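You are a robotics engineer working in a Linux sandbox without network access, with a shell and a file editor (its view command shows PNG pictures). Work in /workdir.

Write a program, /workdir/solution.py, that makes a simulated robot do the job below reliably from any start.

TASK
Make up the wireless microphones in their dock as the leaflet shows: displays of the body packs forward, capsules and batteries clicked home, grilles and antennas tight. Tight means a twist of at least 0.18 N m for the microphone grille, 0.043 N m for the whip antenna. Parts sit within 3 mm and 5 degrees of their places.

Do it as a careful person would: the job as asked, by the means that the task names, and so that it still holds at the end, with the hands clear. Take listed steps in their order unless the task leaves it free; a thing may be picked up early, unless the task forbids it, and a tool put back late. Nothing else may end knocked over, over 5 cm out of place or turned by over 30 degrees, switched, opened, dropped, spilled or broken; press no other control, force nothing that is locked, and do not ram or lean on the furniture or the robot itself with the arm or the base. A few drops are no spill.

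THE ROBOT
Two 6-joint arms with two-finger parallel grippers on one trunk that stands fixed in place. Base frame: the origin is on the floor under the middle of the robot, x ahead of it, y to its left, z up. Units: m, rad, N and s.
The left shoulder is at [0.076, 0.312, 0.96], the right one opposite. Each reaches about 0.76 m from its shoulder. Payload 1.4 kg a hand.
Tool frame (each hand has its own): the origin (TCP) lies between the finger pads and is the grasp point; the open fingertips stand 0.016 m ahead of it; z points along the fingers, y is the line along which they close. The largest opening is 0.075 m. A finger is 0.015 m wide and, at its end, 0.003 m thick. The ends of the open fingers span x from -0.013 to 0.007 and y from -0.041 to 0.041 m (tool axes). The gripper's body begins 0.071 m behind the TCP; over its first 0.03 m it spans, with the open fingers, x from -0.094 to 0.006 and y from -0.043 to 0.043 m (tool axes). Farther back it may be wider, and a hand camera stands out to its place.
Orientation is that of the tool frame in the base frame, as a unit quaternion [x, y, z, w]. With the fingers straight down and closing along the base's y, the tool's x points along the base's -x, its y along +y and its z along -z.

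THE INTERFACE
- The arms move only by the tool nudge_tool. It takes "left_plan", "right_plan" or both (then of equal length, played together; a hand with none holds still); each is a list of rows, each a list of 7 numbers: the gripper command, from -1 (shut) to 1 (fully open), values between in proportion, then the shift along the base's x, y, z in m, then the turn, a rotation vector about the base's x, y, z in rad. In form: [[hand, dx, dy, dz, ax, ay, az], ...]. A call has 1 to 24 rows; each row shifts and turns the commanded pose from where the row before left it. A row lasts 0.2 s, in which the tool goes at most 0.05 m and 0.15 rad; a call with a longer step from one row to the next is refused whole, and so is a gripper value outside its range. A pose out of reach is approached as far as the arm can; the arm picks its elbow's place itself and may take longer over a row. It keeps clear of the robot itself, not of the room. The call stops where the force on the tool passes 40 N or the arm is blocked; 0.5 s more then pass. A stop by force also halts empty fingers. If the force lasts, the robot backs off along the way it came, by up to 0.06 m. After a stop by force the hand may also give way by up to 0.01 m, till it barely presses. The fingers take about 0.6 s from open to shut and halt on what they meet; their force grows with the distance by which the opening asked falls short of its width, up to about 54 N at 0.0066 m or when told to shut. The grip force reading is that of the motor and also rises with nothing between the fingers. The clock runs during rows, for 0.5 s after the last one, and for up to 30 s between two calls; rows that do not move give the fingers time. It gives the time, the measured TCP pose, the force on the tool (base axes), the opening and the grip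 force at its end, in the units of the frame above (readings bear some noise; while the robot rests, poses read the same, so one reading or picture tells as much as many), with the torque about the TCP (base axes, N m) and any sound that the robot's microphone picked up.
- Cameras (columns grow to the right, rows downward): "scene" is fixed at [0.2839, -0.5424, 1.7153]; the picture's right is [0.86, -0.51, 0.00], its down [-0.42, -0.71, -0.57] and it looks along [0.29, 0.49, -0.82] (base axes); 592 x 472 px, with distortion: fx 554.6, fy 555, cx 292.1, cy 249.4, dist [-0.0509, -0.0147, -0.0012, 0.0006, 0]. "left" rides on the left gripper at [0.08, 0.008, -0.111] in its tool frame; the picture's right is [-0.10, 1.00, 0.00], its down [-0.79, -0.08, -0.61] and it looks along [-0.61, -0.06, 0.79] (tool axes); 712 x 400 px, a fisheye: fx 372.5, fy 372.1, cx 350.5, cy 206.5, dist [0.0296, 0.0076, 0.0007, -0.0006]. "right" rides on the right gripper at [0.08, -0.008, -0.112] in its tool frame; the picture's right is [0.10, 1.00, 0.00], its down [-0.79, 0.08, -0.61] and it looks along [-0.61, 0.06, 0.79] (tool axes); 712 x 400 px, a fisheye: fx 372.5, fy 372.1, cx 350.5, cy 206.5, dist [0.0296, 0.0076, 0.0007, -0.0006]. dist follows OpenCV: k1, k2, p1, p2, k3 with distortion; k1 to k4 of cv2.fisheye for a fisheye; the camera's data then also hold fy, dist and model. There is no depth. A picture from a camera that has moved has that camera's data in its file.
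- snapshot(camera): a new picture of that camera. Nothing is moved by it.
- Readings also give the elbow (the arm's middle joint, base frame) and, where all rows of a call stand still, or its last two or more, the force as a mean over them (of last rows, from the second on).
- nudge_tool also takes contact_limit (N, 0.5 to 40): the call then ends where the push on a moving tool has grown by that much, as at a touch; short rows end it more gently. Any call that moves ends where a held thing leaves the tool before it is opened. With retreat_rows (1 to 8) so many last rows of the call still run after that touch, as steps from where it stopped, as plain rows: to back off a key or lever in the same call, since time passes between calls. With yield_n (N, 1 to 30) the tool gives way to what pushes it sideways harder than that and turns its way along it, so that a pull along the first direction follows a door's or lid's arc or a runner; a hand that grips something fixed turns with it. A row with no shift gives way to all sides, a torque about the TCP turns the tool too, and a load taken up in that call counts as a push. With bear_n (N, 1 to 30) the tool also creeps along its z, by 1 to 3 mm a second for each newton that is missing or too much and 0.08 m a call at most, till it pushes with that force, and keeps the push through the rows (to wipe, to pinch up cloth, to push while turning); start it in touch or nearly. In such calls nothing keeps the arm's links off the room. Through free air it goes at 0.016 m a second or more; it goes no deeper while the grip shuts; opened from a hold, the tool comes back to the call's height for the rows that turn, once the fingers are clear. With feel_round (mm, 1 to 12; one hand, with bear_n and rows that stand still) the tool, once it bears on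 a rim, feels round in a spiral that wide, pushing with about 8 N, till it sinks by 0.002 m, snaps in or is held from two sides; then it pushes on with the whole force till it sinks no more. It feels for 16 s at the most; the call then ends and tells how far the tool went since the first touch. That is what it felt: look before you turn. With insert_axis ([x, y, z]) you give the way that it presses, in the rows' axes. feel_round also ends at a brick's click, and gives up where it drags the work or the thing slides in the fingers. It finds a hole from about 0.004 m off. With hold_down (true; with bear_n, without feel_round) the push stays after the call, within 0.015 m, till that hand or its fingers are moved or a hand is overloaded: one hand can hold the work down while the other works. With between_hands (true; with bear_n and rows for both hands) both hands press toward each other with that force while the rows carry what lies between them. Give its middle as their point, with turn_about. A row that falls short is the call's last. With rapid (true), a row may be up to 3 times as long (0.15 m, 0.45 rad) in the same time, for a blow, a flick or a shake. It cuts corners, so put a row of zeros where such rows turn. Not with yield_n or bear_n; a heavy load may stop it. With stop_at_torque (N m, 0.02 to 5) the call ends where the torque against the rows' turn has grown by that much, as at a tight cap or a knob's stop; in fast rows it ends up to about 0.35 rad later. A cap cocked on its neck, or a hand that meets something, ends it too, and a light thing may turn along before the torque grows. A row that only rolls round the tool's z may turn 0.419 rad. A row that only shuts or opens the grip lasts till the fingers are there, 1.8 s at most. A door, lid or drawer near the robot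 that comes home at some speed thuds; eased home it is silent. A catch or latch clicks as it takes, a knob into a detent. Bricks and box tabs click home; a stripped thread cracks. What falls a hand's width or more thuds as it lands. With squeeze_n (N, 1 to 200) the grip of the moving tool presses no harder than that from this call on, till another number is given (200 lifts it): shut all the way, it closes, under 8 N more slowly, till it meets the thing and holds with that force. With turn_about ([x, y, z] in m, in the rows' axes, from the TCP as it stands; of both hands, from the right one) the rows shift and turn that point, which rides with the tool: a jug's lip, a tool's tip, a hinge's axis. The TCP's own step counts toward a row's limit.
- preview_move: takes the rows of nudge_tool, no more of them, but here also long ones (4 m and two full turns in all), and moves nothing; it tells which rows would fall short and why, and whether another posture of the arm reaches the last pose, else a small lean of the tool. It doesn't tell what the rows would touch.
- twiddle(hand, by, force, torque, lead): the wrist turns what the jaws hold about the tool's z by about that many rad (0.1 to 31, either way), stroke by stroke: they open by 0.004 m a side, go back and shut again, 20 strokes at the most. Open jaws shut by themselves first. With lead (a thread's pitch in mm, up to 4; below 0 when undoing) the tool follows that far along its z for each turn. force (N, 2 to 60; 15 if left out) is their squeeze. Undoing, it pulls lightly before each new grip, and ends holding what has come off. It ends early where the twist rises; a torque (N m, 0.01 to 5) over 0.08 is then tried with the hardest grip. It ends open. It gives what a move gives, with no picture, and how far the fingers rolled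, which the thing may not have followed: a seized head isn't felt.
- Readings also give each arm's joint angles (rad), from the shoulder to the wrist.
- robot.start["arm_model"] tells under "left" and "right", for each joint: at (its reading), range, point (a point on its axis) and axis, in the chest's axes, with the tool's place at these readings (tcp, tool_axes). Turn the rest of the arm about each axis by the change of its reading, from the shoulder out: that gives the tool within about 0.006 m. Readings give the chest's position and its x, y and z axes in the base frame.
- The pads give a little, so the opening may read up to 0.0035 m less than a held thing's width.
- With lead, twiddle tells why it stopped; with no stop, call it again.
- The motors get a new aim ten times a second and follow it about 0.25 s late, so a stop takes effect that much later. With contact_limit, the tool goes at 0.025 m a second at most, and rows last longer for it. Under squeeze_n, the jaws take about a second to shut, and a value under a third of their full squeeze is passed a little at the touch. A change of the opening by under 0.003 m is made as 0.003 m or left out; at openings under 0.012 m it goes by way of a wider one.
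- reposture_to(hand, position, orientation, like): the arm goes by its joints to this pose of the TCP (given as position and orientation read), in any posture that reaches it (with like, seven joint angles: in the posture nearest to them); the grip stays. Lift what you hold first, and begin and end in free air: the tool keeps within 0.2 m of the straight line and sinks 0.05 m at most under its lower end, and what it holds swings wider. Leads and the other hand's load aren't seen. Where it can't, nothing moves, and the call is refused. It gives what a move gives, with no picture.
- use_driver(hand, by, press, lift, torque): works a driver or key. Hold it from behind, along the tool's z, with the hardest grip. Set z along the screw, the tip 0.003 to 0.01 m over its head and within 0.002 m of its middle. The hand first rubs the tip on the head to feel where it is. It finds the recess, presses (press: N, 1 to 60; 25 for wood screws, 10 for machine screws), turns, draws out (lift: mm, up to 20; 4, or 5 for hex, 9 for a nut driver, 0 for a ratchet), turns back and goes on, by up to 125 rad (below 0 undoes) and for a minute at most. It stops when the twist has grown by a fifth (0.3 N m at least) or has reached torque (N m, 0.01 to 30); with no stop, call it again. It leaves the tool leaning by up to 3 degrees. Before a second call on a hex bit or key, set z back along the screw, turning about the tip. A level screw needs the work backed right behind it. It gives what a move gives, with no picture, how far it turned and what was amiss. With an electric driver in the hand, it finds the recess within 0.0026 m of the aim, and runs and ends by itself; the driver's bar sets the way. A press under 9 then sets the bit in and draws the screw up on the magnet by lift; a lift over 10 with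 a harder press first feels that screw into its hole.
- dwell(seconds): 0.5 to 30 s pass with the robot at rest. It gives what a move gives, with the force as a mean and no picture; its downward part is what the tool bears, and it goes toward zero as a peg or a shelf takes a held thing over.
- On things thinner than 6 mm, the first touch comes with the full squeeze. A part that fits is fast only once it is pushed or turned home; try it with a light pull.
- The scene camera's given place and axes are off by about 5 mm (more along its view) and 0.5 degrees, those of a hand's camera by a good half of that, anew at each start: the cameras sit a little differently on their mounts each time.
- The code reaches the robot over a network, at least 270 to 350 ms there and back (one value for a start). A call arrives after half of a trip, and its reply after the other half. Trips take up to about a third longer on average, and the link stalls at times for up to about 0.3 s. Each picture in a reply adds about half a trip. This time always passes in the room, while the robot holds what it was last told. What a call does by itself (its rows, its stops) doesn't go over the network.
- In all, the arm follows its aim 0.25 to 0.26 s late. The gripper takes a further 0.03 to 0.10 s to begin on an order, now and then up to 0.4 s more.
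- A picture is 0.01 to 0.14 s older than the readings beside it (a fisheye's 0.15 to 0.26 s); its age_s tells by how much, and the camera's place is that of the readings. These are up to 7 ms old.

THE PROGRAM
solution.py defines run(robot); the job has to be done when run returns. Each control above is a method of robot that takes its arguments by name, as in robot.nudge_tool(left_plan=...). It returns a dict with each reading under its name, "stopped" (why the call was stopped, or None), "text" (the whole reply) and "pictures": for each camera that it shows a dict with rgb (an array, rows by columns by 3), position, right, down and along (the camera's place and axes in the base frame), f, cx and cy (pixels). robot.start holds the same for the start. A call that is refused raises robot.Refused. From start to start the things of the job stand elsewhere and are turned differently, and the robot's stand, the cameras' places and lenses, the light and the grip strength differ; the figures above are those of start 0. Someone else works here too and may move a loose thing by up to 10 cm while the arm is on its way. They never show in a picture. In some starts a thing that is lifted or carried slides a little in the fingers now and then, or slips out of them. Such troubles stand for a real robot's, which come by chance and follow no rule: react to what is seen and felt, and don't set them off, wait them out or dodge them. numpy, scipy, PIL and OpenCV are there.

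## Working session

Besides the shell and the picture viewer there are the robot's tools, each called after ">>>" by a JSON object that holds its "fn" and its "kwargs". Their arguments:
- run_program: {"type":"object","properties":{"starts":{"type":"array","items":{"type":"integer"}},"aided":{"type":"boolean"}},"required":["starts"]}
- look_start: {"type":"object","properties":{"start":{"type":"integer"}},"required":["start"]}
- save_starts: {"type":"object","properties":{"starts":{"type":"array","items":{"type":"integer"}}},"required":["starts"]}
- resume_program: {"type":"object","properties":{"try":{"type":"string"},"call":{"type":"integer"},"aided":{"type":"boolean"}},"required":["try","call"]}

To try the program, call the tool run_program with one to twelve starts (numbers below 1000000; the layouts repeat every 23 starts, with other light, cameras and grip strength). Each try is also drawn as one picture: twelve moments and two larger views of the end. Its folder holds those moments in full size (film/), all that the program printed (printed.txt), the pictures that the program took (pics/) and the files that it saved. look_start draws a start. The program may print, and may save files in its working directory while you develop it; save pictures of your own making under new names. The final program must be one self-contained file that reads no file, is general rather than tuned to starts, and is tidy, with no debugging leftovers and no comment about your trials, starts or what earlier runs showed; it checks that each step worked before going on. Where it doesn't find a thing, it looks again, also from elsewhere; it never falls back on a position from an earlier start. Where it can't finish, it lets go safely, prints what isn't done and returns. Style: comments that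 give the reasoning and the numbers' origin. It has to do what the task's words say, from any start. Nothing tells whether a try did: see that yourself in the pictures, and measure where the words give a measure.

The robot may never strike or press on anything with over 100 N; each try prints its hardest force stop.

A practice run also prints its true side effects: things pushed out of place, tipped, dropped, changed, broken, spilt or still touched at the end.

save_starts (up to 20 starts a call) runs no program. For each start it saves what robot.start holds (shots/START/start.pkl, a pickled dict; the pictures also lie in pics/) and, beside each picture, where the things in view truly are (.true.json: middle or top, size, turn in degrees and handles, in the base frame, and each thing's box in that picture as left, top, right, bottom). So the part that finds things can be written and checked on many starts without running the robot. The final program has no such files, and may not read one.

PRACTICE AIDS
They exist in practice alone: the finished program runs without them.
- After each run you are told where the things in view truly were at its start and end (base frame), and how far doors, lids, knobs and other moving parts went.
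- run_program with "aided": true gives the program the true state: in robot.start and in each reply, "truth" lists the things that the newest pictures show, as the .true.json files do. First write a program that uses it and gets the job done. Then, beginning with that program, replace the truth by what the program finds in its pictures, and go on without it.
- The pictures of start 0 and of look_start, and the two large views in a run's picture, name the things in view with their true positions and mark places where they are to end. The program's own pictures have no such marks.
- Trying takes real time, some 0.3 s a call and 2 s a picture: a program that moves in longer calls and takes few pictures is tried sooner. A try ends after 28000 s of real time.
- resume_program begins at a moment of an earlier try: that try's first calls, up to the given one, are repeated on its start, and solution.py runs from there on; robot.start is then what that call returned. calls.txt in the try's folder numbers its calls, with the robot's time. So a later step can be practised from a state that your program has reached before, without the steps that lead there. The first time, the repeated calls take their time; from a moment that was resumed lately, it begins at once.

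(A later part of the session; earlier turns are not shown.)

```bash
cd /workdir && cat src/c_vision2.py
```

```text
# ----------------------------------------------------------------------------
# Finding things by colour and shape. A pose is rated by how much better the
# thing's colours explain the pixels it would cover than what is known so far.
# ----------------------------------------------------------------------------
UNEXPLAINED = 7.0  # the misfit granted to a pixel that is like nothing known
# For a pose: the evidence and the area in view, in pixels; the share of the thing that is in view; and
# the shares of that which have the thing's own colours and the table's.
Rating = namedtuple('Rating', 'evidence size shown match bare')


def tint(rgb):
    """Two hues and a brightness, on log scales: a shadow changes only the last."""
    c = np.log(np.asarray(rgb, np.float32) + 10)
    return np.stack([c[..., 0] - c[..., 1], c[..., 2] - c[..., 1], c.mean(-1)], -1)


def hue_miss(tints, hue, least, most):
    """The squared distance of seen hues from one that may be washed out or deepened by these factors."""
    r, b = tints[..., 0], tints[..., 1]
    deep = np.clip((r * hue[..., 0] + b * hue[..., 1]) / (hue[..., 0] ** 2 + hue[..., 1] ** 2 + 1e-9), least, most)
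    return (r - deep * hue[..., 0]) ** 2 + (b - deep * hue[..., 1]) ** 2


def misfit(tints, expected):
    """How badly seen tints fit expected ones, in squared spreads. The spreads are those of the parts in many pictures."""
    light = tints[..., 2] - expected[..., 2]
    # The hue of a dark thing is little more than the light's cast and the camera's grain.
    spread = 0.06 + 0.06 * np.hypot(expected[..., 0], expected[..., 1]) + 0.1 * np.maximum(4.5 - expected[..., 2], 0)
    return (hue_miss(tints, expected, 0.6, 1.35) / spread ** 2
            + ((light + 0.15) / 0.45) ** 2 + (np.maximum(np.abs(light + 0.15) - 0.6, 0) / 0.25) ** 2)


def table_in(view):
    """The picture's tints, brought to the usual exposure, and how badly each fits the table.

    The table's own hue is taken from the picture, since a bright exposure washes it out.
    """
    tints, usual = tint(view.smooth), tint(TABLE_COLOUR)
    green = tints[(tints[..., 0] < -0.1) & (tints[..., 1] < -0.05) & (tints[..., 2] > 4.2)]
    own = np.median(green[::7], 0) if len(green) > 0.03 * view.size.prod() else usual
    tints[..., 2] += usual[2] - own[2]
    shade = np.maximum(np.abs(usual[2] - tints[..., 2] - 0.25) - 0.5, 0)
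    return tints, hue_miss(tints, own, 0.85, 1.5) / 0.027 ** 2 + (shade / 0.1) ** 2


@cache
def swatches(shape):
    """Points spread evenly over a shape's outside, with their normals, the whole area, and their tints."""
    rng, solids = np.random.default_rng(0), [s for s in shape.solids if not s.flat]
    triangles = np.vstack([s.triangles for s in solids])
    owner = np.concatenate([[k] * len(s.triangles) for k, s in enumerate(solids)])
    normals = np.cross(triangles[:, 1] - triangles[:, 0], triangles[:, 2] - triangles[:, 0]) / 2
    normals *= np.sign(np.sum(normals * (triangles.mean(1) - [solids[k].corners.mean(0) for k in owner]), 1))[:, None]
    area = np.linalg.norm(normals, axis=1)
    picked = rng.choice(len(area), 4000, p=area / area.sum())
    points = np.einsum('nk,nkd->nd', rng.dirichlet(np.ones(3), len(picked)), triangles[picked])
    normals, colours = unit(normals[picked]), np.array([s.colour for s in solids])[owner[picked]]
    outside = np.array([not s.vague for s in solids])[owner[picked]]
    for solid in shape.solids:
        depth = ((points + (not solid.flat) * 0.1 * MM * normals) @ solid.normals.T - solid.offsets).max(1)
        if solid.flat:
            colours[depth < 0.2 * MM] = solid.colour
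            outside &= (depth > 0.2 * MM) | (not solid.vague)
        else:
            outside &= depth > 0
    points, normals, colours = points[outside], normals[outside], colours[outside]
    # Each next point is the one farthest from all before, so any leading share of them is spread evenly.
    order, apart = [0], np.full(len(points), np.inf)
    while len(order) < 400:
        apart = np.minimum(apart, np.linalg.norm(np.c_[points, 0.003 * normals] - np.r_[points[order[-1]], 0.003 * normals[order[-1]]], axis=1))
        order.append(apart.argmax())
    return points[order], normals[order], np.full(len(order), area.sum() * outside.mean()), tint(colours[order])


class Canvas:
    """A picture together with the best account of each pixel so far: how far off it is and how badly it fits."""

    def __init__(self, view):
        self.view = view
        self.tints, self.table = table_in(view)
        self.misfit, self.depth = np.minimum(self.table, UNEXPLAINED), np.full(self.table.shape, np.inf)

    @cached_property
    def sights(self):
        """Each pixel's ray in the camera's own axes, which stay true while its pose is fitted."""
        return self.view.rays(np.stack(np.meshgrid(*map(np.arange, self.view.size)), -1)) @ self.view.T[:3, :3]

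    def rays(self, at):
        return self.sights[at] @ self.view.T[:3, :3].T

    def under(self, pixels):
        """Row and column for each position, and whether it lies in the picture."""
        column, row = np.moveaxis(np.clip(np.rint(pixels), 0, self.view.size - 1).astype(int), -1, 0)
        return (row, column), self.view.shows(pixels, 1)

    def within(self, centre, radius):
        """The pixels whose rays pass through a ball."""
        to_centre = place(inverse(self.view.T), centre)
        along = self.sights @ to_centre
        return np.nonzero((to_centre @ to_centre - along ** 2 < radius ** 2) & (along > -radius))[0]

    def covered(self, shape, T):
        """The pixels that a body would cover, with its depth there."""
        near = self.within(place(T, shape.centre), shape.radius)
        depth = in_batches(lambda at: render(self.view.eye, self.rays(at), [(shape, T)])[0], 4000, near)
        front = depth < self.depth.flat[near]
        return near[front], depth[front]

    def grown(self, at, pixels):
        mask = np.zeros(self.depth.shape, np.uint8)
        mask.flat[at] = 1
        return cv2.dilate(mask, cv2.getStructuringElement(cv2.MORPH_ELLIPSE, (2 * pixels + 1,) * 2)) > 0

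    def paint(self, shape, T):
        """Let a known thing account for its pixels; the holder only for pale ones, since things stand in it."""
        at, depth = self.covered(shape, T)
        self.depth.flat[at] = depth
        self.misfit[self.grown(at, 2) & ((shape is not HOLDER) | (self.tints[..., 2] > 4.4))] = 0

    def blank(self, at, margin):
        """Leave out pixels that the robot may hide."""
        self.depth[self.grown(at, margin)] = 0

    def keep_to(self, outline):
        """Leave out what lies beyond the table, given points (x, y) that outline it."""
        on_level = self.view.on_level(self.rays(slice(None)), TABLE_Z)[:, :2]
        self.depth.flat[~inside(outline, on_level, -0.01)] = 0

    def gain(self, at, own, mottled=False):
        """The evidence in each pixel for a thing that has this misfit there. For a mottled one, any strange pixel counts."""
        so_far = self.misfit[at]
        return np.maximum((so_far - own) / UNEXPLAINED, np.where(so_far < UNEXPLAINED, -0.8, 0.6 * mottled - 0.3))

    def dabs(self, shape, poses, count):
        """For a stack of poses: the swatches' places, the area in pixels that each shows, their distances and tints.

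        Faces seen at a slant count for less than their area, since blur mixes them with their surroundings.
        """
        points, normals, areas, tints = (a[:count] for a in swatches(shape))
        points, normals = place(poses, points), normals @ poses[:, :3, :3].swapaxes(1, 2)
        sight = self.view.eye - points
        distance, facing = np.sqrt(np.einsum('pnd,pnd->pn', sight, sight)), np.einsum('pnd,pnd->pn', normals, sight)
        return points, np.maximum(facing, 0) ** 2 * areas / count * self.view.focal.prod() / distance ** 4, distance, tints

    def rate(self, shape, poses, count=400):
        points, area, distance, tints = self.dabs(shape, poses, count)
        at, in_picture = self.under(self.view.project(points))
        shown = area * (in_picture & (distance < self.depth[at]))
        own, table, size = misfit(self.tints[at], tints), self.table[at], shown.sum(1) + 1e-6
        return Rating(np.sum(shown * self.gain(at, own, shape.mottled), 1), size, size / (area.sum(1) + 1e-5),
                      np.sum(shown * (own < np.minimum(table, UNEXPLAINED)), 1) / size,
                      np.sum(shown * (table < np.minimum(own, 4)), 1) / size)

    def outlined(self, shape, T, poses):
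        """For poses not far from T: the share of a shape's outline at which the picture changes more across than along."""
        view, edges = self.view, Edges(self.view, [(shape, T)], [0], 6.0)
        if not len(edges.owner):
            return np.zeros(len(poses))

        def share(poses):
            points = place(poses, edges.local)
            pixels = view.project(points)
            at, in_picture = self.under(pixels)
            shown = edges.weight * in_picture * (np.linalg.norm(points - view.eye, axis=2) < self.depth[at] + 2 * MM)
            across, along = (np.linalg.norm(view.colours(pixels + 3 * way) - view.colours(pixels - 3 * way), axis=2)
                             for way in (edges.normals, edges.normals[:, ::-1] * [1, -1]))
            return np.sum(shown * np.clip((across - along) / 25, 0, 1), 1) / (shown.sum(1) + 0.15 * edges.weight.sum())

        return in_batches(share, 300, poses)

    def banded(self, poses):
        """For poses of a grille: how well its bright band shows, and its collar. Its dark ball looks the same from all sides."""
        view, light, around = self.view, self.tints[..., 2], rot_z(np.arange(0, 360, 10) * DEG)[:, :3, 0]
        balls = place(poses, [BALL]) - view.eye

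        def circle(radius, height, normals=around):
            sight = place(poses, (radius * around + height * UP) * MM) - view.eye
            at, in_picture = self.under(view.project(view.eye + sight))
            facing = -np.sum(normals @ poses[:, :3, :3].swapaxes(1, 2) * unit(sight), 2)
            return at, np.maximum(facing, 0) * in_picture * (np.linalg.norm(sight, axis=2) < self.depth[at]), sight

        bright, beside = (np.max([light[circle(24, height)[0]] for height in heights], 0) for heights in ((31, 33), (27, 37)))
        band = np.sum(np.minimum(circle(24, 32)[1], 0.5) * (np.clip((bright - beside) / 0.4, 0, 1) - 0.3), 1) / 9
        mesh, collar = np.percentile(beside, 25), 0
        for at, shown, sight in (circle(16.5, 3), circle(16.5, 9), circle(15.5, 0, 0 * around - UP)):
            # Before the ball the collar is paler than the mesh; beside it, it is unlike the table.
            over_ball = np.linalg.norm(np.cross(unit(sight), balls), axis=2) < 24 * MM
            fits = np.where(over_ball, (light[at] - mesh - 0.3) / 0.3 * (np.sum((sight - balls) * sight, 2) < 0),
                            (self.table[at] - 4) / 3 * (self.depth[at] == np.inf))
            collar = collar + np.sum(shown * np.clip(fits, -1, 1), 1) / 25
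        return np.c_[band, collar]

    def stands_free(self, shape, T):
        """The share of a body's surroundings that is accounted for: it is low where the body is part of a larger one."""
        at = self.covered(shape, T)[0]
        around = self.grown(at, 5) & ~self.grown(at, 2)
        return np.mean(np.where(self.depth[around] == 0, 0.5, self.misfit[around] < UNEXPLAINED)) if around.any() else 0

    def search(self, shape, rest, allowed, rng):
        """The best poses, at up to six places, of a thing that rests in this way.

        Random poses are put where pixels have the thing's colours; the best at each place breeds, ever more finely.
        """
        coarse = (slice(None, None, 2),) * 2
        hues, shares = np.unique(swatches(shape)[3], axis=0, return_counts=True)
        hopeful = np.any([self.gain(coarse, misfit(self.tints[coarse], hue)) > 0.3 for hue in hues[shares > 0.15 * shares.sum()]], 0)
        rows, columns = np.nonzero(hopeful & (self.depth[coarse] > 0))
        xy = self.view.on_level(self.view.rays(2 * np.c_[columns, rows]), TABLE_Z + place(rest, shape.centre)[2])[:, :2]
        xy = xy[allowed(xy)]
        if not len(xy):
            return np.zeros((0, 4, 4))
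        # One seed for each cell of the table, so that small patches get as many tries as large ones.
        xy = xy[np.unique(np.rint(xy / (0.15 * shape.radius)), axis=0, return_index=True)[1]]
        count = min(20 * len(xy), 3000)
        tries = np.c_[xy[rng.integers(len(xy), size=count)], rng.uniform(0, 2 * np.pi, count)]

        def evidence(tries, swatch_count):
            poses = resting(shape, rest, tries[..., :2], tries[..., 2]).reshape(-1, 4, 4)
            return self.rate(shape, poses, swatch_count).evidence.reshape(tries.shape[:-1])

        first, best = evidence(tries, 60), []
        while len(best) < 6 and first.max() > 0:
            best.append(tries[first.argmax()])
            first[np.linalg.norm(tries[:, :2] - best[-1][:2], axis=1) < 0.6 * shape.radius] = 0
        best = np.reshape(best, (-1, 3))
        for swatch_count, step in ((80, 0.8), (80, 0.5), (120, 0.3), (200, 0.16), (200, 0.09), (400, 0.05)):
            young = best[:, None] + step * np.array([0.3 * shape.radius, 0.3 * shape.radius, 0.7]) * rng.normal(size=(50, 3))
            young[:, 0] = young[:, 1] = best
            young[:, 1::4, 2] += np.pi
            best = young[np.arange(len(best)), evidence(young, swatch_count).argmax(1)]
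        return resting(shape, rest, best[:, :2], best[:, 2])
```

```bash
cd /workdir && cat > dev/t96.py <<'EOF'
# why polish refuses
from t95 import *
import t95
def why(w,cv,th,offers):
    shape=th.shape; out=[]
    of,ob,os_=G['fit_alone'],w.borne,cv.stands_free
    log=[]
    def fa(*a):
        r=of(*a); log.append(r); return r
    G['fit_alone']=fa
    r=w.polish(cv,th,offers); G['fit_alone']=of
    rows=[]
    for T,l,a in log:
        rows.append((a*cv.rate(shape,T[None]).evidence[0],T,l,a))
    rows.sort(key=lambda r:-r[0])
    return rows
for i in eval(sys.argv[1]):
    run,name,on,ok=DATA[i]; shape=SH[name]
    for o in ok[:int(sys.argv[2]) if len(sys.argv)>2 else 9]:
        w,cv,th,c,outline=scene_of(shape,o); v=cv.view
        if cv.depth[cv.under(v.project(c))[0]]<o['dist']-.03: continue
        gs=w.guesses(cv,th,outline); offers=w.offers(cv,th,gs)
        print('#%d:%d %s on %s tilt %.0f z %.0f dist %.2f g%d o%d'%(i,o['look'],name,on,o['t']['tilt'],c[2]*1e3-742,o['dist'],len(gs),len(offers)))
        if not offers: continue
        for e,T,l,a in why(w,cv,th,offers[:3])[:2]:
            g=np.array(w.gaps(th,T[None]))[:,0]*1e3
            print('    ev %.0f agreed %.2f len %.0f free %.2f gaps %.1f %.1f %.1f perched %d tilt %.0f err %.1f'%(e,a,l,cv.stands_free(shape,T),*g,perched(shape,T),np.arccos(np.clip(T[2,2],-1,1))/DEG,np.linalg.norm(place(T,shape.centre)-c)*1e3))
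EOF
export OPENBLAS_NUM_THREADS=1 PYTHONPATH=$PYTHONPATH:dev; python3 dev/t96.py "[6,14,15,13,40,18,22,2,1]" 3
```

```text
#6:61 battery on holder tilt 90 z 14 dist 0.83 g27 o21
    ev 437 agreed 1.00 len 44 free 0.78 gaps 0.1 0.3 0.4 perched 1 tilt 90 err 2.9
    ev 437 agreed 1.00 len 44 free 0.78 gaps -0.1 -0.1 0.6 perched 1 tilt 91 err 2.9
#6:62 battery on holder tilt 90 z 14 dist 0.25 g28 o26
    ev 2100 agreed 0.90 len 79 free 0.61 gaps 0.1 0.1 0.4 perched 1 tilt 90 err 3.2
    ev 2048 agreed 0.90 len 79 free 0.61 gaps -0.0 -0.9 -0.0 perched 1 tilt 90 err 3.5
#6:63 battery on holder tilt 90 z 14 dist 0.21 g24 o17
    ev 2904 agreed 0.90 len 107 free 0.56 gaps -0.4 0.6 2.5 perched 1 tilt 94 err 3.3
    ev 2727 agreed 0.85 len 107 free 0.56 gaps 0.1 0.9 2.0 perched 1 tilt 93 err 3.2
#14:60 red ring on dock tilt 180 z 6 dist 1.05 g14 o13
    ev 157 agreed 1.00 len 8 free 0.93 gaps 0.0 1000.0 7.8 perched 1 tilt 147 err 10.1
    ev 113 agreed 1.00 len 8 free 0.95 gaps 0.0 1000.0 7.6 perched 1 tilt 32 err 9.7
#14:61 red ring on dock tilt 180 z 6 dist 0.20 g16 o16
    ev 1089 agreed 0.94 len 97 free 0.74 gaps 0.0 1000.0 0.1 perched 0 tilt 0 err 2.1
    ev 1072 agreed 0.93 len 94 free 0.75 gaps 0.0 1000.0 0.1 perched 0 tilt 0 err 2.1
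#14:62 red ring on dock tilt 180 z 6 dist 0.20 g16 o9
    ev 641 agreed 0.96 len 87 free 0.66 gaps 0.0 1000.0 0.0 perched 0 tilt 0 err 2.3
    ev 626 agreed 0.95 len 88 free 0.66 gaps 0.0 1000.0 0.0 perched 0 tilt 0 err 2.2
#15:65 red ring on holder tilt 90 z 18 dist 0.94 g11 o11
    ev 81 agreed 1.00 len 19 free 0.92 gaps 0.0 3.7 1.4 perched 1 tilt 106 err 3.4
    ev 74 agreed 0.87 len 20 free 0.89 gaps 0.2 5.5 1.5 perched 1 tilt 76 err 3.2
#15:66 red ring on holder tilt 90 z 18 dist 0.20 g14 o14
    ev 972 agreed 1.00 len 60 free 0.64 gaps 0.1 8.2 0.1 perched 0 tilt 90 err 5.1
    ev 971 agreed 1.00 len 60 free 0.63 gaps 0.1 8.2 0.1 perched 0 tilt 90 err 5.1
#15:67 red ring on holder tilt 90 z 18 dist 0.20 g14 o9
    ev 632 agreed 0.69 len 96 free 0.78 gaps 0.7 1.0 1.0 perched 1 tilt 61 err 3.8
    ev 624 agreed 0.68 len 98 free 0.77 gaps 0.8 1.2 1.2 perched 1 tilt 52 err 4.0
#13:32 handle on dock tilt 89 z 17 dist 1.13 g7 o6
    ev 251 agreed 0.65 len 28 free 0.90 gaps 0.1 0.6 0.6 perched 1 tilt 90 err 0.5
    ev 231 agreed 0.68 len 29 free 0.84 gaps -0.0 4.2 0.2 perched 0 tilt 89 err 22.8
#13:34 handle on dock tilt 89 z 17 dist 0.59 g7 o7
    ev 525 agreed 0.76 len 69 free 1.00 gaps 0.0 3.3 0.1 perched 0 tilt 89 err 1.0
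    ev 513 agreed 0.74 len 69 free 1.00 gaps 0.0 3.3 0.1 perched 0 tilt 89 err 0.9
#13:36 handle on dock tilt 89 z 17 dist 0.25 g8 o7
    ev 1162 agreed 0.44 len 162 free 0.75 gaps -0.2 2.9 -0.0 perched 0 tilt 89 err 1.2
    ev 1157 agreed 0.44 len 162 free 0.75 gaps -0.1 2.9 0.0 perched 0 tilt 89 err 1.2
#40:40 handle on holder tilt 89 z 17 dist 1.70 g10 o10
    ev 110 agreed 0.27 len 23 free 0.00 gaps -0.0 1000.0 0.2 perched 0 tilt 89 err 236.9
    ev 108 agreed 0.28 len 23 free 0.00 gaps -0.0 1000.0 0.2 perched 0 tilt 89 err 199.5
#40:42 handle on holder tilt 89 z 17 dist 0.24 g10 o8
    ev 4128 agreed 0.81 len 171 free 0.55 gaps -0.2 2.6 -0.2 perched 0 tilt 89 err 4.6
    ev 4063 agreed 0.79 len 170 free 0.55 gaps -0.1 2.6 -0.1 perched 0 tilt 89 err 4.6
#40:43 handle on holder tilt 89 z 17 dist 0.32 g9 o8
    ev 2826 agreed 0.82 len 139 free 0.93 gaps -1.8 0.3 0.7 perched 1 tilt 88 err 4.4
    ev 2701 agreed 0.81 len 137 free 0.94 gaps 0.0 1.7 0.1 perched 0 tilt 89 err 4.4
#18:30 black pack on holder tilt 90 z 28 dist 0.26 g33 o31
    ev 2105 agreed 0.61 len 178 free 0.68 gaps -0.4 5.2 5.2 perched 1 tilt 91 err 5.6
    ev 2090 agreed 0.61 len 180 free 0.68 gaps -1.0 6.1 6.1 perched 1 tilt 90 err 6.9
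#18:33 black pack on holder tilt 90 z 28 dist 0.49 g29 o29
    ev 360 agreed 0.33 len 121 free 0.69 gaps -0.1 11.3 0.9 perched 1 tilt 91 err 14.0
    ev 335 agreed 0.30 len 124 free 0.68 gaps 0.2 11.3 0.2 perched 0 tilt 90 err 14.6
#22:62 black pack on holder tilt 67 z 29 dist 0.88 g34 o34
    ev 747 agreed 0.85 len 96 free 0.93 gaps -1.8 0.9 0.9 perched 1 tilt 69 err 10.3
    ev 524 agreed 0.68 len 94 free 0.85 gaps -2.1 0.5 0.5 perched 1 tilt 69 err 10.6
#22:63 black pack on holder tilt 67 z 29 dist 0.25 g34 o33
    ev 3024 agreed 0.83 len 179 free 0.74 gaps -1.8 1.7 1.7 perched 1 tilt 67 err 9.7
    ev 873 agreed 0.28 len 218 free 0.80 gaps 12.5 0.4 3.4 perched 1 tilt 86 err 11.6
#2:179 handle on holder tilt 89 z 32 dist 1.10 g8 o8
    ev 367 agreed 0.42 len 32 free 0.00 gaps -0.0 61.4 0.2 perched 0 tilt 89 err 293.8
    ev 351 agreed 0.41 len 33 free 0.00 gaps -0.0 59.9 0.2 perched 0 tilt 89 err 303.6
#2:180 handle on holder tilt 89 z 32 dist 0.25 g10 o10
    ev 1423 agreed 0.42 len 166 free 0.00 gaps -0.3 15.8 1.9 perched 1 tilt 91 err 151.9
    ev 1419 agreed 0.42 len 166 free 0.00 gaps -0.3 15.8 2.0 perched 1 tilt 92 err 151.8
#2:181 handle on holder tilt 89 z 32 dist 0.18 g7 o7
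    ev 5048 agreed 0.91 len 142 free 0.89 gaps 11.6 -0.3 0.9 perched 1 tilt 86 err 4.1
    ev 4993 agreed 0.91 len 141 free 0.89 gaps 10.0 -0.7 0.7 perched 1 tilt 85 err 4.0
#1:171 handle on holder tilt 81 z 28 dist 1.10 g10 o10
    ev 401 agreed 0.46 len 33 free 0.00 gaps -0.0 55.1 0.2 perched 0 tilt 89 err 276.2
    ev 299 agreed 0.34 len 32 free 0.00 gaps -0.0 54.2 0.2 perched 0 tilt 89 err 272.1
#1:172 handle on holder tilt 81 z 28 dist 0.26 g10 o10
    ev 1153 agreed 0.28 len 197 free 0.28 gaps 0.0 23.5 0.1 perched 0 tilt 89 err 86.3
    ev 1137 agreed 0.27 len 198 free 0.28 gaps -0.0 23.3 0.1 perched 0 tilt 89 err 85.9
#1:173 handle on holder tilt 81 z 28 dist 0.22 g10 o9
    ev 4493 agreed 0.77 len 185 free 0.89 gaps -1.4 0.2 0.2 perched 1 tilt 79 err 3.6
    ev 4404 agreed 0.76 len 185 free 0.89 gaps -1.5 0.2 0.2 perched 1 tilt 79 err 3.6
```

```bash
cd /workdir && cat > dev/t97.py <<'EOF'
# unexplained pixels round a dropped thing
from t95 import *
ims=[]
for a in sys.argv[1:]:
    i,k=map(int,a.split(':')); run,name,on,ok=DATA[i]; shape=SH[name]; o=next(o for o in ok if o['look']==k)
    w,cv,th,c,outline=scene_of(shape,o); v=cv.view
    u=v.project(c); rr=int((shape.radius+.025)/v.grain(c)); col=[]
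    for mark in (0,1):
        im=v.rgb.copy()
        if mark: im[cv.misfit>=UNEXPLAINED]=im[cv.misfit>=UNEXPLAINED]//2+np.uint8([127,0,127]); im[cv.depth==0]//=3
        im=cv2.resize(cv2.getRectSubPix(im,(2*rr+1,2*rr+1),tuple(map(float,u))),(200,200),interpolation=cv2.INTER_CUBIC)[::-1,::-1].copy()
        cv2.putText(im,a,(2,14),0,.45,(255,255,0),1); col.append(im)
    ims.append(np.vstack(col))
cv2.imwrite('view/a.png',np.hstack(ims)[...,::-1])
EOF
export OPENBLAS_NUM_THREADS=1 PYTHONPATH=$PYTHONPATH:dev; python3 dev/t97.py 6:62 14:62 15:66 40:42 13:36 18:30 2:180 1:172
```

```text
(no output)
```

View /workdir/view/a.png

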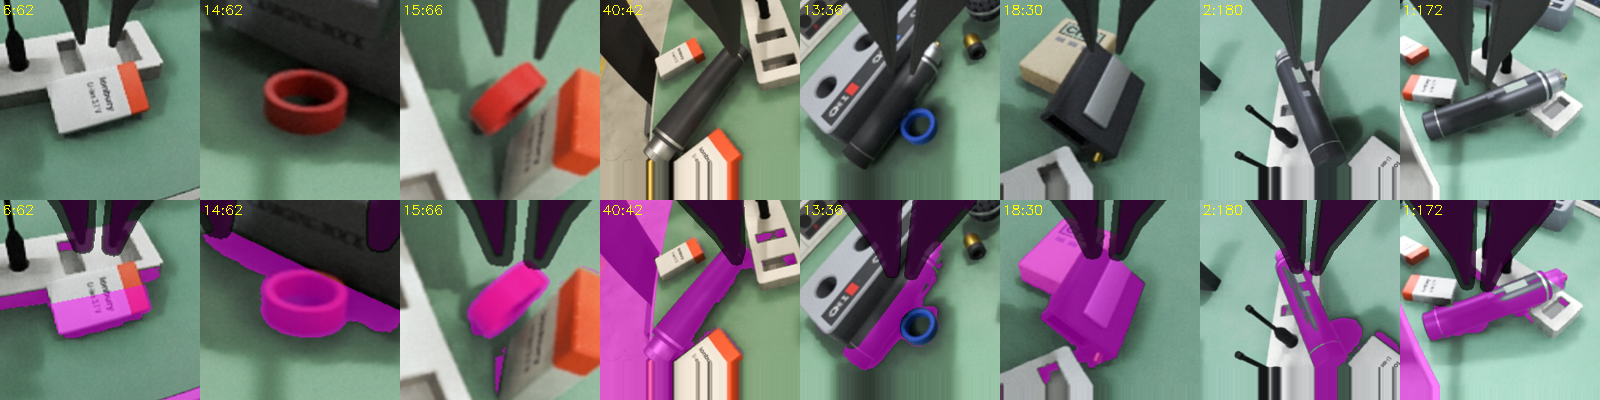

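```bash
cd /workdir && sed -n 1,260p src/g_skills.py
```

```text
# ----------------------------------------------------------------------------
# Seats: where each part belongs, and how it goes in
# ----------------------------------------------------------------------------
class Fit:
    """Heights are in mm above a part's final place: it first meets its seat at `entry`, is safe to let go
    below `release`, and is lowered to `landing` if it can be. `aim` is how exactly it has to be lined up,
    and `play` how far it can shift (mm) and lean (degrees) once it sits."""

    def __init__(self, entry, release, landing, squeeze, aim, play, **station):
        self.entry, self.release, self.landing, self.aim = entry * MM, release * MM, landing * MM, aim * MM
        self.squeeze, self.play, self.station = squeeze, spread_of(*play), {'gap': RELEASE_GAP, **station}
        self.stops = np.linspace(self.landing, max(self.release - 3 * MM, self.landing), 4)
        self.deep = entry - landing > 10


RING_FIT, PACK_FIT = Fit(20, 11, 0, 15, 0.5, (0.3, 0.3)), Fit(36, 24, 0, 50, 0.5, (0.6, 0.7))
FITS = {
    HANDLE: Fit(36, 20, 0, 40, 0.8, (0.4, 0.4)), RED_RING: RING_FIT, BLUE_RING: RING_FIT,
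    CAPSULE: Fit(8, 4.5, 1.5, 35, 0.5, (0.3, 0.3), pushing=True),
    GRILLE: Fit(36, 11, 3, 30, 0.5, (0.3, 0.3)),
    BLACK_PACK: PACK_FIT, BEIGE_PACK: PACK_FIT,
    # On its short stud the antenna stands safely only once its thread has caught, so it is turned at once.
    ANTENNA: Fit(6, 3.9, 1.8, 15, 0.4, (0.15, 0.3), swing=3),
    # The antenna stands 6 mm from the battery's side, so the fingers can only start the battery in its slot.
    BATTERY: Fit(47.5, 38.5, 35.5, 30, 0.5, (0.3, 0.4), gap=5 * MM),
}


class Seat:
    def __init__(self, world, place_name, shape, below, at=(0, 0, 0)):
        self.world, self.shape, self.below, self.home = world, shape, below, shift(np.multiply(at, MM))
        self.name, self.fit, self.done = '%s %s' % (place_name, shape.name), FITS.get(shape), False
        self.start_over()
        # A grasp that has been tried costs more from then on, so that what fails isn't done over and over.
        self.tried = shape in GRASPS and np.zeros((2, len(GRASPS[shape].cost)))

    def start_over(self):
        self.clicked, self.presses, self.turned, self.tight = False, 0, 0.0, 0

    @property
    def part(self):
        return next((thing for thing in self.world.things if thing.seat is self), None)

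    @property
    def base(self):
        if self.below.part is None:
            raise Trouble('the %s is not there' % self.below.shape.name)
        return self.below.part

    def at(self, height):
        """The pose of a part so high above its place."""
        return self.base.T @ self.home @ shift(0, 0, height)

    def miss(self, thing):
        """How far a part's foot is off the seat's axis, how high it is above its place, and how much it leans."""
        local = inverse(self.at(0)) @ thing.T
        return np.hypot(*local[:2, 3]), local[2, 3], angle_between(local[:3, 2], UP)

    def holds(self, thing):
        """Whether a part is in far enough to be let go. That it has gone down a deep seat says more than pictures of a strained hand do."""
        aside, height, _ = self.miss(thing)
        return aside < (7 if self.fit.deep else 2.5) * MM and height < self.fit.release

    def take_to_be(self, height, doubt):
        """The part has been moved to about this height above its place; pictures will tell the last `doubt` millimetres."""
        self.part.origin = shift(0, 0, height - self.miss(self.part)[1]) @ self.part.origin
        self.part.loosen(spread_of((0, 0, doubt), 0))

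    def sits(self):
        aside, height, lean = self.miss(self.part)
        return np.hypot(aside, max(height, 0)) < 3 * MM and lean < 5 * DEG

    def stations(self, thing, grasps=None):
        """Where the part is best let go, and else the highest place from which it slides home by itself."""
        fit = self.fit
        for height in np.unique(fit.stops[[0, -1]]):
            yield Station(self.world, thing, self.at(height), fit.entry - height + 0.02, grasps=grasps, **fit.station)


# ----------------------------------------------------------------------------
# Carrying things
# ----------------------------------------------------------------------------
IN_HAND = spread_of((1.2, 0.4, 1.2), (0.6, 1.5, 0.6))  # the jaws fix y; a part can slide and rock between them
FLAT_IN_HAND = IN_HAND * [1, 1, 1, 0.25, 1, 0.25]
SLIDE_IN_HAND = spread_of((4, 0, 4), (0, 8, 0))
WIGGLES = np.array([(0, 0), (0, -2), (0, 2), (2, 0), (-2, 0)]) * MM
FULL_SQUEEZE = 200
WEIGHTS = {HANDLE: 1.8, BLACK_PACK: 0.8, BEIGE_PACK: 0.8}  # newtons, from the arm's sag; the rest weigh about 0.3
CLEAR_GRAIN = 1.4 * MM  # with larger pixels, a small part's pose is too unsure to plan on


class Hands:
    def __init__(self, world):
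        self.world, self.seen, self.balked = world, {}, False
        self.failures = 0  # at the present step

    def travel(self, arm, q):
        """Go to a posture by a clear way."""
        route = self.world.route(arm, q)
        if route is None:
            raise Trouble('no clear way for the %s arm' % arm.side)
        arm.follow(route)

    def park(self, arm):
        if not arm.parked:
            self.travel(arm, arm.home)

    def go_and_view(self, arm, points, cost, busy=()):
        """Bring an arm's camera to where it sees the points. Gives whether it got there."""
        for q in islice(self.world.viewpoints(arm, np.array(points), cost, busy), 3):
            route = self.world.route(arm, q)
            if route:
                try:
                    arm.follow(route)
                    return True
                except Trouble as trouble:
                    print(trouble)
        return False

    def look_down_at(self, point, turn=0, away=0.22):
        """Bring a free hand's camera over a point, from a side chosen by chance. Gives that arm, or None."""
        arms = sorted(self.world.arms, key=lambda arm: np.linalg.norm(BASE[arm.side] - point))
        side = self.world.rng.uniform(0, 2 * np.pi)
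        for arm in (arm for arm in arms[::(-1) ** turn] if not arm.load):
            self.park(arm.partner)
            if self.go_and_view(arm, [point], lambda azimuth, elevation, distance: (
                    10 * np.abs(distance - away) + 2 * np.abs(elevation - 55 * DEG) - 0.5 * np.cos(azimuth - side))):
                return arm
        return None

    def tour(self, till_found, scatter=0.0):
        """Look over the table from each arm's overviews, or from postures scattered round them."""
        world = self.world
        side = np.mean([thing.middle[1] for thing in world.lost] or [0])
        for arm in world.arms[::1 if side >= 0 else -1]:
            self.park(arm.partner)
            for q in OVERVIEWS * MIRROR[arm.side] + scatter * world.rng.uniform(-1, 1, OVERVIEWS.shape):
                if till_found and not world.lost:
                    return
                clear = joint_room(q) > 0.05 and world.room(arm, q[None], arm.width, loaded=True)[0] > 0.025
                if route := clear and world.route(arm, q):
                    arm.follow(route)
                    world.look(arm)

    def look_from_afar(self):
        for arm in self.world.arms:
            self.park(arm)
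        self.world.look()

    def take_stock(self):
        """Look with the scene camera, then with the hands' from ever other places, till nothing is missing."""
        world, first = self.world, not self.world.things
        if first:
            world.look()  # the leaflet stands higher than the hands do at first
        elif self.failures > 1:
            self.tour(till_found=True)  # the coarse scene picture may show the same shadow for a part over and over
        self.look_from_afar()
        self.tour(till_found=not first)
        # What no clear picture has borne out may be something else, and would keep the true thing from being sought.
        for thing in [t for t in world.things if t.loose and t.shape is not LEAFLET]:
            try:
                self.clear_up(thing, 2 * CLEAR_GRAIN)
            except Trouble:
                self.tour(till_found=True)
        for thing in world.lost:
            thing.fell = True
        for _ in range(8):
            spot = world.blind_spot() if world.lost and world.things else None
            if spot is not None and (arm := self.look_down_at(spot + 0.01 * UP)):
                world.look(arm)
        self.tour(till_found=True, scatter=0.3)

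    def call_witness(self, arm, points, top, bottom):
        """A camera judges distance poorly, so the free hand's looks on from the side while the tool works between
        the poses `top` and `bottom` and backs off. Gives the arms that look."""
        busy = arm.joints(np.array([T @ shift(0, 0, -back) for T in (top, bottom) for back in (0, BACK_OFF)]))
        sight = points[0] - arm.camera.T[:3, 3]
        heading, side = np.arctan2(sight[1], sight[0]), self.world.rng.uniform(0, 2 * np.pi)
        # The view may be what made an attempt fail, so from then on chance has a say in it.
        chance = min(self.failures, 3)
        rise = 20 * DEG + chance * self.world.rng.uniform(0, 15 * DEG)

        def cost(azimuth, elevation, distance):
            return 10 * distance + 3 * np.cos(azimuth - heading) ** 2 + 2 * np.abs(elevation - rise) - chance * np.cos(azimuth - side)

        # Where the points themselves are hidden, what stands just above them tells nearly as much.
        came = any(self.go_and_view(arm.partner, spots, cost, busy) for spots in (points, points[:1] + 0.02 * UP, points[:1] + 0.04 * UP))
        return [arm.partner, arm] if came else [arm]

    def sees(self, arm, thing):
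        """Whether a new picture shows a thing. One in a hand or a seat is followed if it has slid there."""
        self.seen = self.world.look(arm)
        length, share = self.seen.get(thing, (0, 0))
        # Most edges still fit a thing that has slid along itself. In the other hand it shows too small for fine doubts.
        least, enough = {arm: (8, 0.85), arm.partner: (40, 0.5)}.get(thing.parent, (8, 0.65))
        if not thing.loose and length > least and share < enough:
            share = self.world.retrace(arm, thing, length, share)
        return length > 8 and share > 0.45

    def inspect(self, thing):
        """Look at a thing from close by, from up to three sides. One that none of them shows counts as lost."""
        for turn in range(3):
            arm = thing in self.world.things and self.look_down_at(thing.middle, turn, 0.19 + thing.shape.radius)
            if arm and self.sees(arm, thing):
                return
        self.lose(thing)
        raise Trouble('the %s is gone from its place' % thing.name)

    def clear_up(self, thing, grain=CLEAR_GRAIN):
        """Inspect a thing whose pose is in doubt, or a loose one known only from coarser pictures. Gives whether it was."""
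        if not (thing.grain > grain if thing.loose else thing.grain == np.inf):
            return False
        if thing.shape is DOCK and thing.grain == np.inf:
            self.look_from_afar()  # the fingers mostly hide some of it, and a part would fit as well farther along
        for _ in range(3):
            self.inspect(thing)
            if thing.grain < np.inf or not thing.loose:
                break
        else:
            if any(seen.root is thing and length > 30 and share < 0.5 for seen, (length, share) in self.seen.items()):
                self.lose(thing)
                raise Trouble('the %s is gone from its place' % thing.name)
        thing.grain = min(thing.grain, grain)
        return True

    def expect(self, arm, thing):
        """Look at a thing that the hand is making for; someone may have moved it, or what it sits on."""
        was = thing.T
        missed = not self.sees(arm, thing) and (thing.loose or thing.root.grain == np.inf)
        if missed or np.linalg.norm(gap(thing.T, was) / spread_of(25, 25)) > 1:
            thing.root.grain = np.inf
            thing.fell |= self.failures > 0  # by now it is likelier to have been knocked over
            raise Trouble('the %s is not where it was thought to be' % thing.name)

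    def lose(self, thing):
        """A part has fallen, with all that is on it. The dock can only have been moved, and keeps its parts."""
        if thing.shape is DOCK:
            return self.world.forget(thing)
        for rider in [t for t in self.world.things if t is thing or t.rides_on(thing)]:
            rider.hang_on(None, RESTING)
            rider.seat, rider.fell = None, True
            self.world.forget(rider)

    def confirm(self, arm, thing):
        if not self.sees(arm, thing):
            self.inspect(thing)

    def slipped(self, arm):
        return arm.width < arm.load_width - 5 * MM

    def check_load(self, arm):
        """Make sure that the thing is still in the hand, and see how it lies there now."""
        thing = arm.load
        if self.slipped(arm):
            self.unload(arm)
            self.lose(thing)
            raise Trouble('the %s slipped out of the %s hand' % (thing.name, arm.side))
        thing.shake(1.5)
```

```bash
cd /workdir && sed -n 260,480p src/g_skills.py
```

```text
        thing.shake(1.5)
        self.sees(arm, thing)

    def approach(self, arm, thing, grasp, width, spare):
        """Bring the open jaws round a thing, looking again on the way in."""
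        world, opening = self.world, min(width + spare, WIDEST)
        if abs(arm.width - opening) > 2 * MM:
            arm.open_to(opening)
        self.travel(arm, arm.joints(thing.T @ grasp @ shift(0, 0, -BACK_OFF)))
        for back, within in ((0.022, 2 * MM), (0, 1 * MM)):
            self.expect(arm, thing)
            T = thing.T @ grasp @ shift(0, 0, -back)
            path = arm.line(T)
            if joint_room(path).min() < 0.02 or world.room(arm, path, opening, low=True).min() < -1.5 * MM:
                raise Trouble('the %s lies otherwise than planned for' % thing.name)
            arm.go(T, 0.5, within)
        if np.linalg.norm((arm.T - T)[:3, 3]) > 4 * MM:
            print('   miss', gap(arm.T, T) * 1e3, arm.force, tr(world, thing))  # DEV
            raise Trouble('the fingers did not get round the %s' % thing.name)

    def grip(self, arm, thing, width, squeeze, excess=3 * MM):
        arm.shut(squeeze)
        if not -5 * MM < arm.width - width < excess:
            arm.open_to(max(width, arm.width) + RELEASE_GAP)
            raise Trouble('the jaws did not close on the %s' % thing.name)

    def pick(self, arm, thing, start, g):
        """Take a thing from its station in grasp number g, and lift it. Gives how far it slid in the fingers."""
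        grasp, width = start.grasps.T[g], start.grasps.width[g]
        as_it_lies = inverse(start.T) @ start.pose_for(self.world.arms.index(arm), g) @ grasp
        self.park(arm.partner)
        self.approach(arm, thing, as_it_lies, width, start.gap)
        self.grip(arm, thing, width, FITS[thing.shape].squeeze, start.gap if start.skewed else 3 * MM)
        # Closing centres the part and, unless it jams by its corners, turns it square to the pads; the rest stays as it lay.
        miss = gap(inverse(arm.T) @ thing.T @ as_it_lies, np.eye(4)) * [1, 0, 1, 0, 1, 0]
        grasp = as_it_lies if arm.width > width + 3 * MM else grasp
        below, T = None if thing.loose else thing.parent, arm.T
        thing.rest_on(arm, small_move(miss) @ inverse(grasp), IN_HAND if thing.shape in ROUND else FLAT_IN_HAND, np.zeros(3))
        thing.seat, thing.slide, arm.load, arm.load_width = None, SLIDE_IN_HAND, thing, arm.width
        arm.lag.carry(WEIGHTS.get(thing.shape, 0.3))
        if below and not self.creep(arm, lambda height: shift(0, 0, height) @ T, start.lift, 4):
            arm.follow([arm.joints(T)], free=False)
            thing.hang_on(below, IN_HAND)
            self.let_go(arm, start.gap)
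            raise Trouble('the %s is stuck' % thing.name)
        arm.go(shift(0, 0, start.lift) @ T)
        self.check_load(arm)
        return np.linalg.norm((thing.local @ grasp)[:3, 3] - miss[:3])

    def creep(self, arm, tool, goal, most):
        """Slide the held thing up or down its seat to a height; `tool` gives the tool's pose for each height.

        At full reach one newton bends the arm by a centimetre and tilts the hand, which would jam the part. So the
        steps are short, and what they fall short by is made up for by a straight push, of `most` newtons at most.
        A part that sticks is eased to each side in turn. Gives whether it got there.
        """
        def height():
            return place(arm.T, foot)[2] - place(tool(0), foot)[2]

        foot = arm.load.local[:3, 3]
        way, force, stalls = np.sign(goal - height()), 0.0, 0
        for _ in range(25):
            was, wiggle = height(), shift(arm.load.T[:3, :2] @ WIGGLES[stalls])
            step = way * min(8 * MM, abs(goal - was) + 1.5 * MM)
            T = wiggle @ tool(was + step)
            arm.follow([arm.joints(T)], speed=0.25, free=False, push=(force * UP, place(T, foot)))
            left, stalled = way * (goal - height()), way * (height() - was) < 1.5 * MM
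            print('   creep %.1f' % force, 'to go %.1f' % (left * 1e3), gap(arm.T, tool(height())) * 1e3, tr(self.world, arm.load))  # DEV
            stalls += stalled and way * force > most / 2
            if left < 1.5 * MM or stalls == len(WIGGLES) or (stalled and (left < 4 * MM or not most)):
                break
            force = np.clip(force + 0.7 * (was + step - height()) / arm.give_at(place(T, foot))[2, 2], -most, most)
        return left < 4 * MM

    def tool_for(self, arm, T):
        """The tool pose that gives the held thing the pose T."""
        return T @ inverse(arm.load.local)

    def held_grasp(self, arm):
        return Grasps([(inverse(arm.load.local), arm.load_width + MM, 0.0)])

    def carry_to(self, arm, T):
        """Bring the held thing to a pose in the air; if it has slid on the way, allow for that."""
        self.travel(arm, arm.joints(self.tool_for(arm, T)))
        self.check_load(arm)

    def unload(self, arm):
        print('   weight', arm.load and arm.load.name, arm.lag.estimate.x[arm.lag.weight])  # DEV
        arm.load = None
        arm.lag.carry(0)

    def back_off(self, arm):
        self.withdraw(arm, arm.T @ shift(0, 0, -BACK_OFF))

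    def withdraw(self, arm, T):
        """Go straight toward a pose, as far as the arm reaches."""
        path = arm.line(T, arm.T)
        reachable = np.cumprod(joint_room(path) > 0).sum()
        arm.follow(path[:max(reachable, 1)], speed=0.5)

    def let_go(self, arm, spare):
        self.unload(arm)
        arm.open_to(arm.load_width + spare + 1.5 * MM)
        self.back_off(arm)
        arm.allow_for_strain()

    def relax(self, arm):
        """Stop pushing, and stay."""
        arm.follow([arm.q], free=False)
        arm.allow_for_strain()

    def lower(self, arm, tool):
        """Lower the tool to a pose, unless the held thing meets something before. Gives how far it stays above."""
        self.creep(arm, lambda height: shift(0, 0, height) @ tool, -MM, 0)
        self.relax(arm)
        return (arm.T - tool)[2, 3]

    def leave_on_table(self, arm, T):
        thing = arm.load
        thing.rest_on(None, shift(*(thing.T - T)[:2, 3], 0) @ T, RESTING)
        thing.shake(2)
        thing.fell = True
        self.let_go(arm, APPROACH_GAP / 2)
        self.confirm(arm, thing)

    def put_down(self, arm, T, drop):
        """Set the held thing on the table; where the fingers would touch first, let it go `drop` above."""
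        self.carry_to(arm, shift(0, 0, 0.03) @ T)
        # If this happens twice running, it is rather the thing that hangs lower than it seems.
        self.balked = self.lower(arm, self.tool_for(arm, shift(0, 0, drop) @ T)) > 9 * MM and not self.balked
        if self.balked:
            spot = np.linalg.norm(CELLS - T[:3, 3], axis=-1) < 0.06
            self.world.bare[spot] = self.world.searched[spot] = False
            self.withdraw(arm, shift(0, 0, 0.04) @ arm.T)
            raise Trouble('something lies where the %s was to be put' % arm.load.name)
        if arm.load.shape is CAPSULE and T[2, 2] < -0.3:
            T = resting(CAPSULE, RESTS[CAPSULE][0], arm.load.middle, np.arctan2(T[1, 2], T[0, 2]))
        self.leave_on_table(arm, T)

    def put_back(self, arm, T):
        """Set a thing that has just been lifted from the pose T straight down again."""
        above = place(arm.load.T, arm.load.shape.skin)[:, 2].min() - TABLE_Z
        self.lower(arm, shift(0, 0, -max(above, 0)) @ arm.T)
        self.leave_on_table(arm, T)

    def set_aside(self, arm, wanted=()):
        """Put the held thing down in one of the wanted poses or, if it lies in the hand unfit for that, wherever it can go."""
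        world, thing = self.world, arm.load
        a, grasp = world.arms.index(arm), self.held_grasp(arm)
        tries = [(wanted, drop) for drop in (0, 2, 5)]
        for poses, drop in tries + [(world.places(thing), drop) for drop in (0, 3, 8)]:
            stops = [Station(world, thing, shift(0, 0, drop * MM) @ T, grasps=grasp, toll=toll_for(thing, T)) for T in poses]
            for stop in sorted(stops, key=lambda stop: stop.best()[a, 0]):
                if stop.best()[a, 0] < NO and stop.check().best()[a, 0] < NO:
                    return self.put_down(arm, shift(0, 0, -drop * MM) @ stop.pose_for(a, 0), drop * MM)
        self.lay_down(arm)
        raise Trouble('the %s lay askew in the hand' % thing.name)

    def lay_down(self, arm):
        """Bring the held thing as low over the table as it goes, let it settle as it likes, and count it as lost."""
        world, thing = self.world, arm.load
        spots = np.unique(place(np.array(world.places(thing) or [thing.T]), [thing.shape.centre])[:, 0, :2].round(2), axis=0)
        outward = np.arctan2(*(spots - BASE[arm.side][:2]).T[::-1])
        tools = (shift(*spots.T, TABLE_Z) @ leaning(outward, np.arange(-20, 61, 10)[:, None] * DEG)).reshape(-1, 4, 4)
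        lowest = place(tools, np.vstack([place(thing.local, thing.shape.skin), *FINGER_SKINS]))[..., 2].min(1)
        tools = shift(0, 0, TABLE_Z + 3 * MM - lowest) @ tools
        q = arm.joints(tools)
        cost = strain(q) + 200 * place(tools @ thing.local, [thing.shape.centre])[:, 0, 2]
        cost[world.room(arm, q, arm.width + APPROACH_GAP, low=True) < MM] = NO
        if cost.min() < NO:
            self.travel(arm, arm.joints(shift(0, 0, 0.03) @ tools[cost.argmin()]))
            self.lower(arm, tools[cost.argmin()])
            self.lose(thing)
            self.let_go(arm, APPROACH_GAP)

    def plan(self, thing, seat):
        """Legs that bring a thing to its seat. Between close neighbours the jaws open less.

        A grille that has rolled is only brought to stand on its collar: then its axis is known well enough for the thread.
        """
        stops = [Station(self.world, thing, T, toll=toll_for(thing, T)) for T in self.world.places(thing)]
        lift = 0.03 if thing.loose else FITS[thing.shape].entry + 0.01
        starts = [Station(self.world, thing, thing.T, lift, opening) for opening in (APPROACH_GAP, RELEASE_GAP)]
        goals = seat.stations(thing)
        if thing.may_roll and thing.T[2, 2] < 0.9:
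            goals = sorted((stop.check() for stop in stops if stop.T[2, 2] > 0.9),
                           key=lambda stop: ((starts[0].check().best() + stop.best() + seat.tried).min(), np.isinf(stop.best()).sum()))
        return next((legs for goal in goals for start in starts if (legs := plan_legs(start, goal, stops, seat.tried))), None)

    def spin_for(self, arm, seat):
        """The best turn about the seat's axis with which the held thing can go in, or None."""
        a = self.world.arms.index(arm)
        return next((inverse(goal.T) @ goal.pose_for(a, 0) for goal in seat.stations(arm.load, self.held_grasp(arm))
                     if goal.check().best()[a, 0] < NO), None)

    def fetch(self, things, seat):
        """Get one of the things into a hand that can seat it. Gives that arm and the part's spin on the seat, or None."""
        arms, stop = self.world.arms, []
        for step in range(14):
            self.clear_up(seat.base.root)
            arm = next((arm for arm in arms if arm.load), None)
            if arm:
                if arm.load in things and not stop and (spin := self.spin_for(arm, seat)) is not None:
                    return arm, spin
                self.set_aside(arm, stop)
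                continue
            thing, legs = next(((t, legs) for t in things for legs in [self.plan(t, seat)] if legs), (things[0], None))
            if self.clear_up(thing, CLEAR_GRAIN if legs else CLEAR_GRAIN / 2):
                continue
            if not legs:
                return None
            a, g, start, end = legs[0]
            print('  legs', [(arms[l[0]].side, int(np.rint(TILTS[l[1] % len(TILTS)] / DEG)), int(l[1] // len(TILTS)), round(float(l[2].best()[l[0], l[1]]), 1), round(float(l[3].best()[l[0], l[1]]), 1)) for l in legs])  # DEV
            on_table = thing.parent is None
            seat.tried[a, g] += 0.5
            seat.tried[a, g % len(TILTS)::len(TILTS)] += 0.3
            if self.pick(arms[a], thing, start, g) > 12 * MM and on_table and step < 6:
                self.put_back(arms[a], start.T)  # held by its very end, it would soon drop
            things, stop = [thing], [end.T] if end.toll else []
        raise Trouble('the %s took too many grasps' % seat.shape.name)
```

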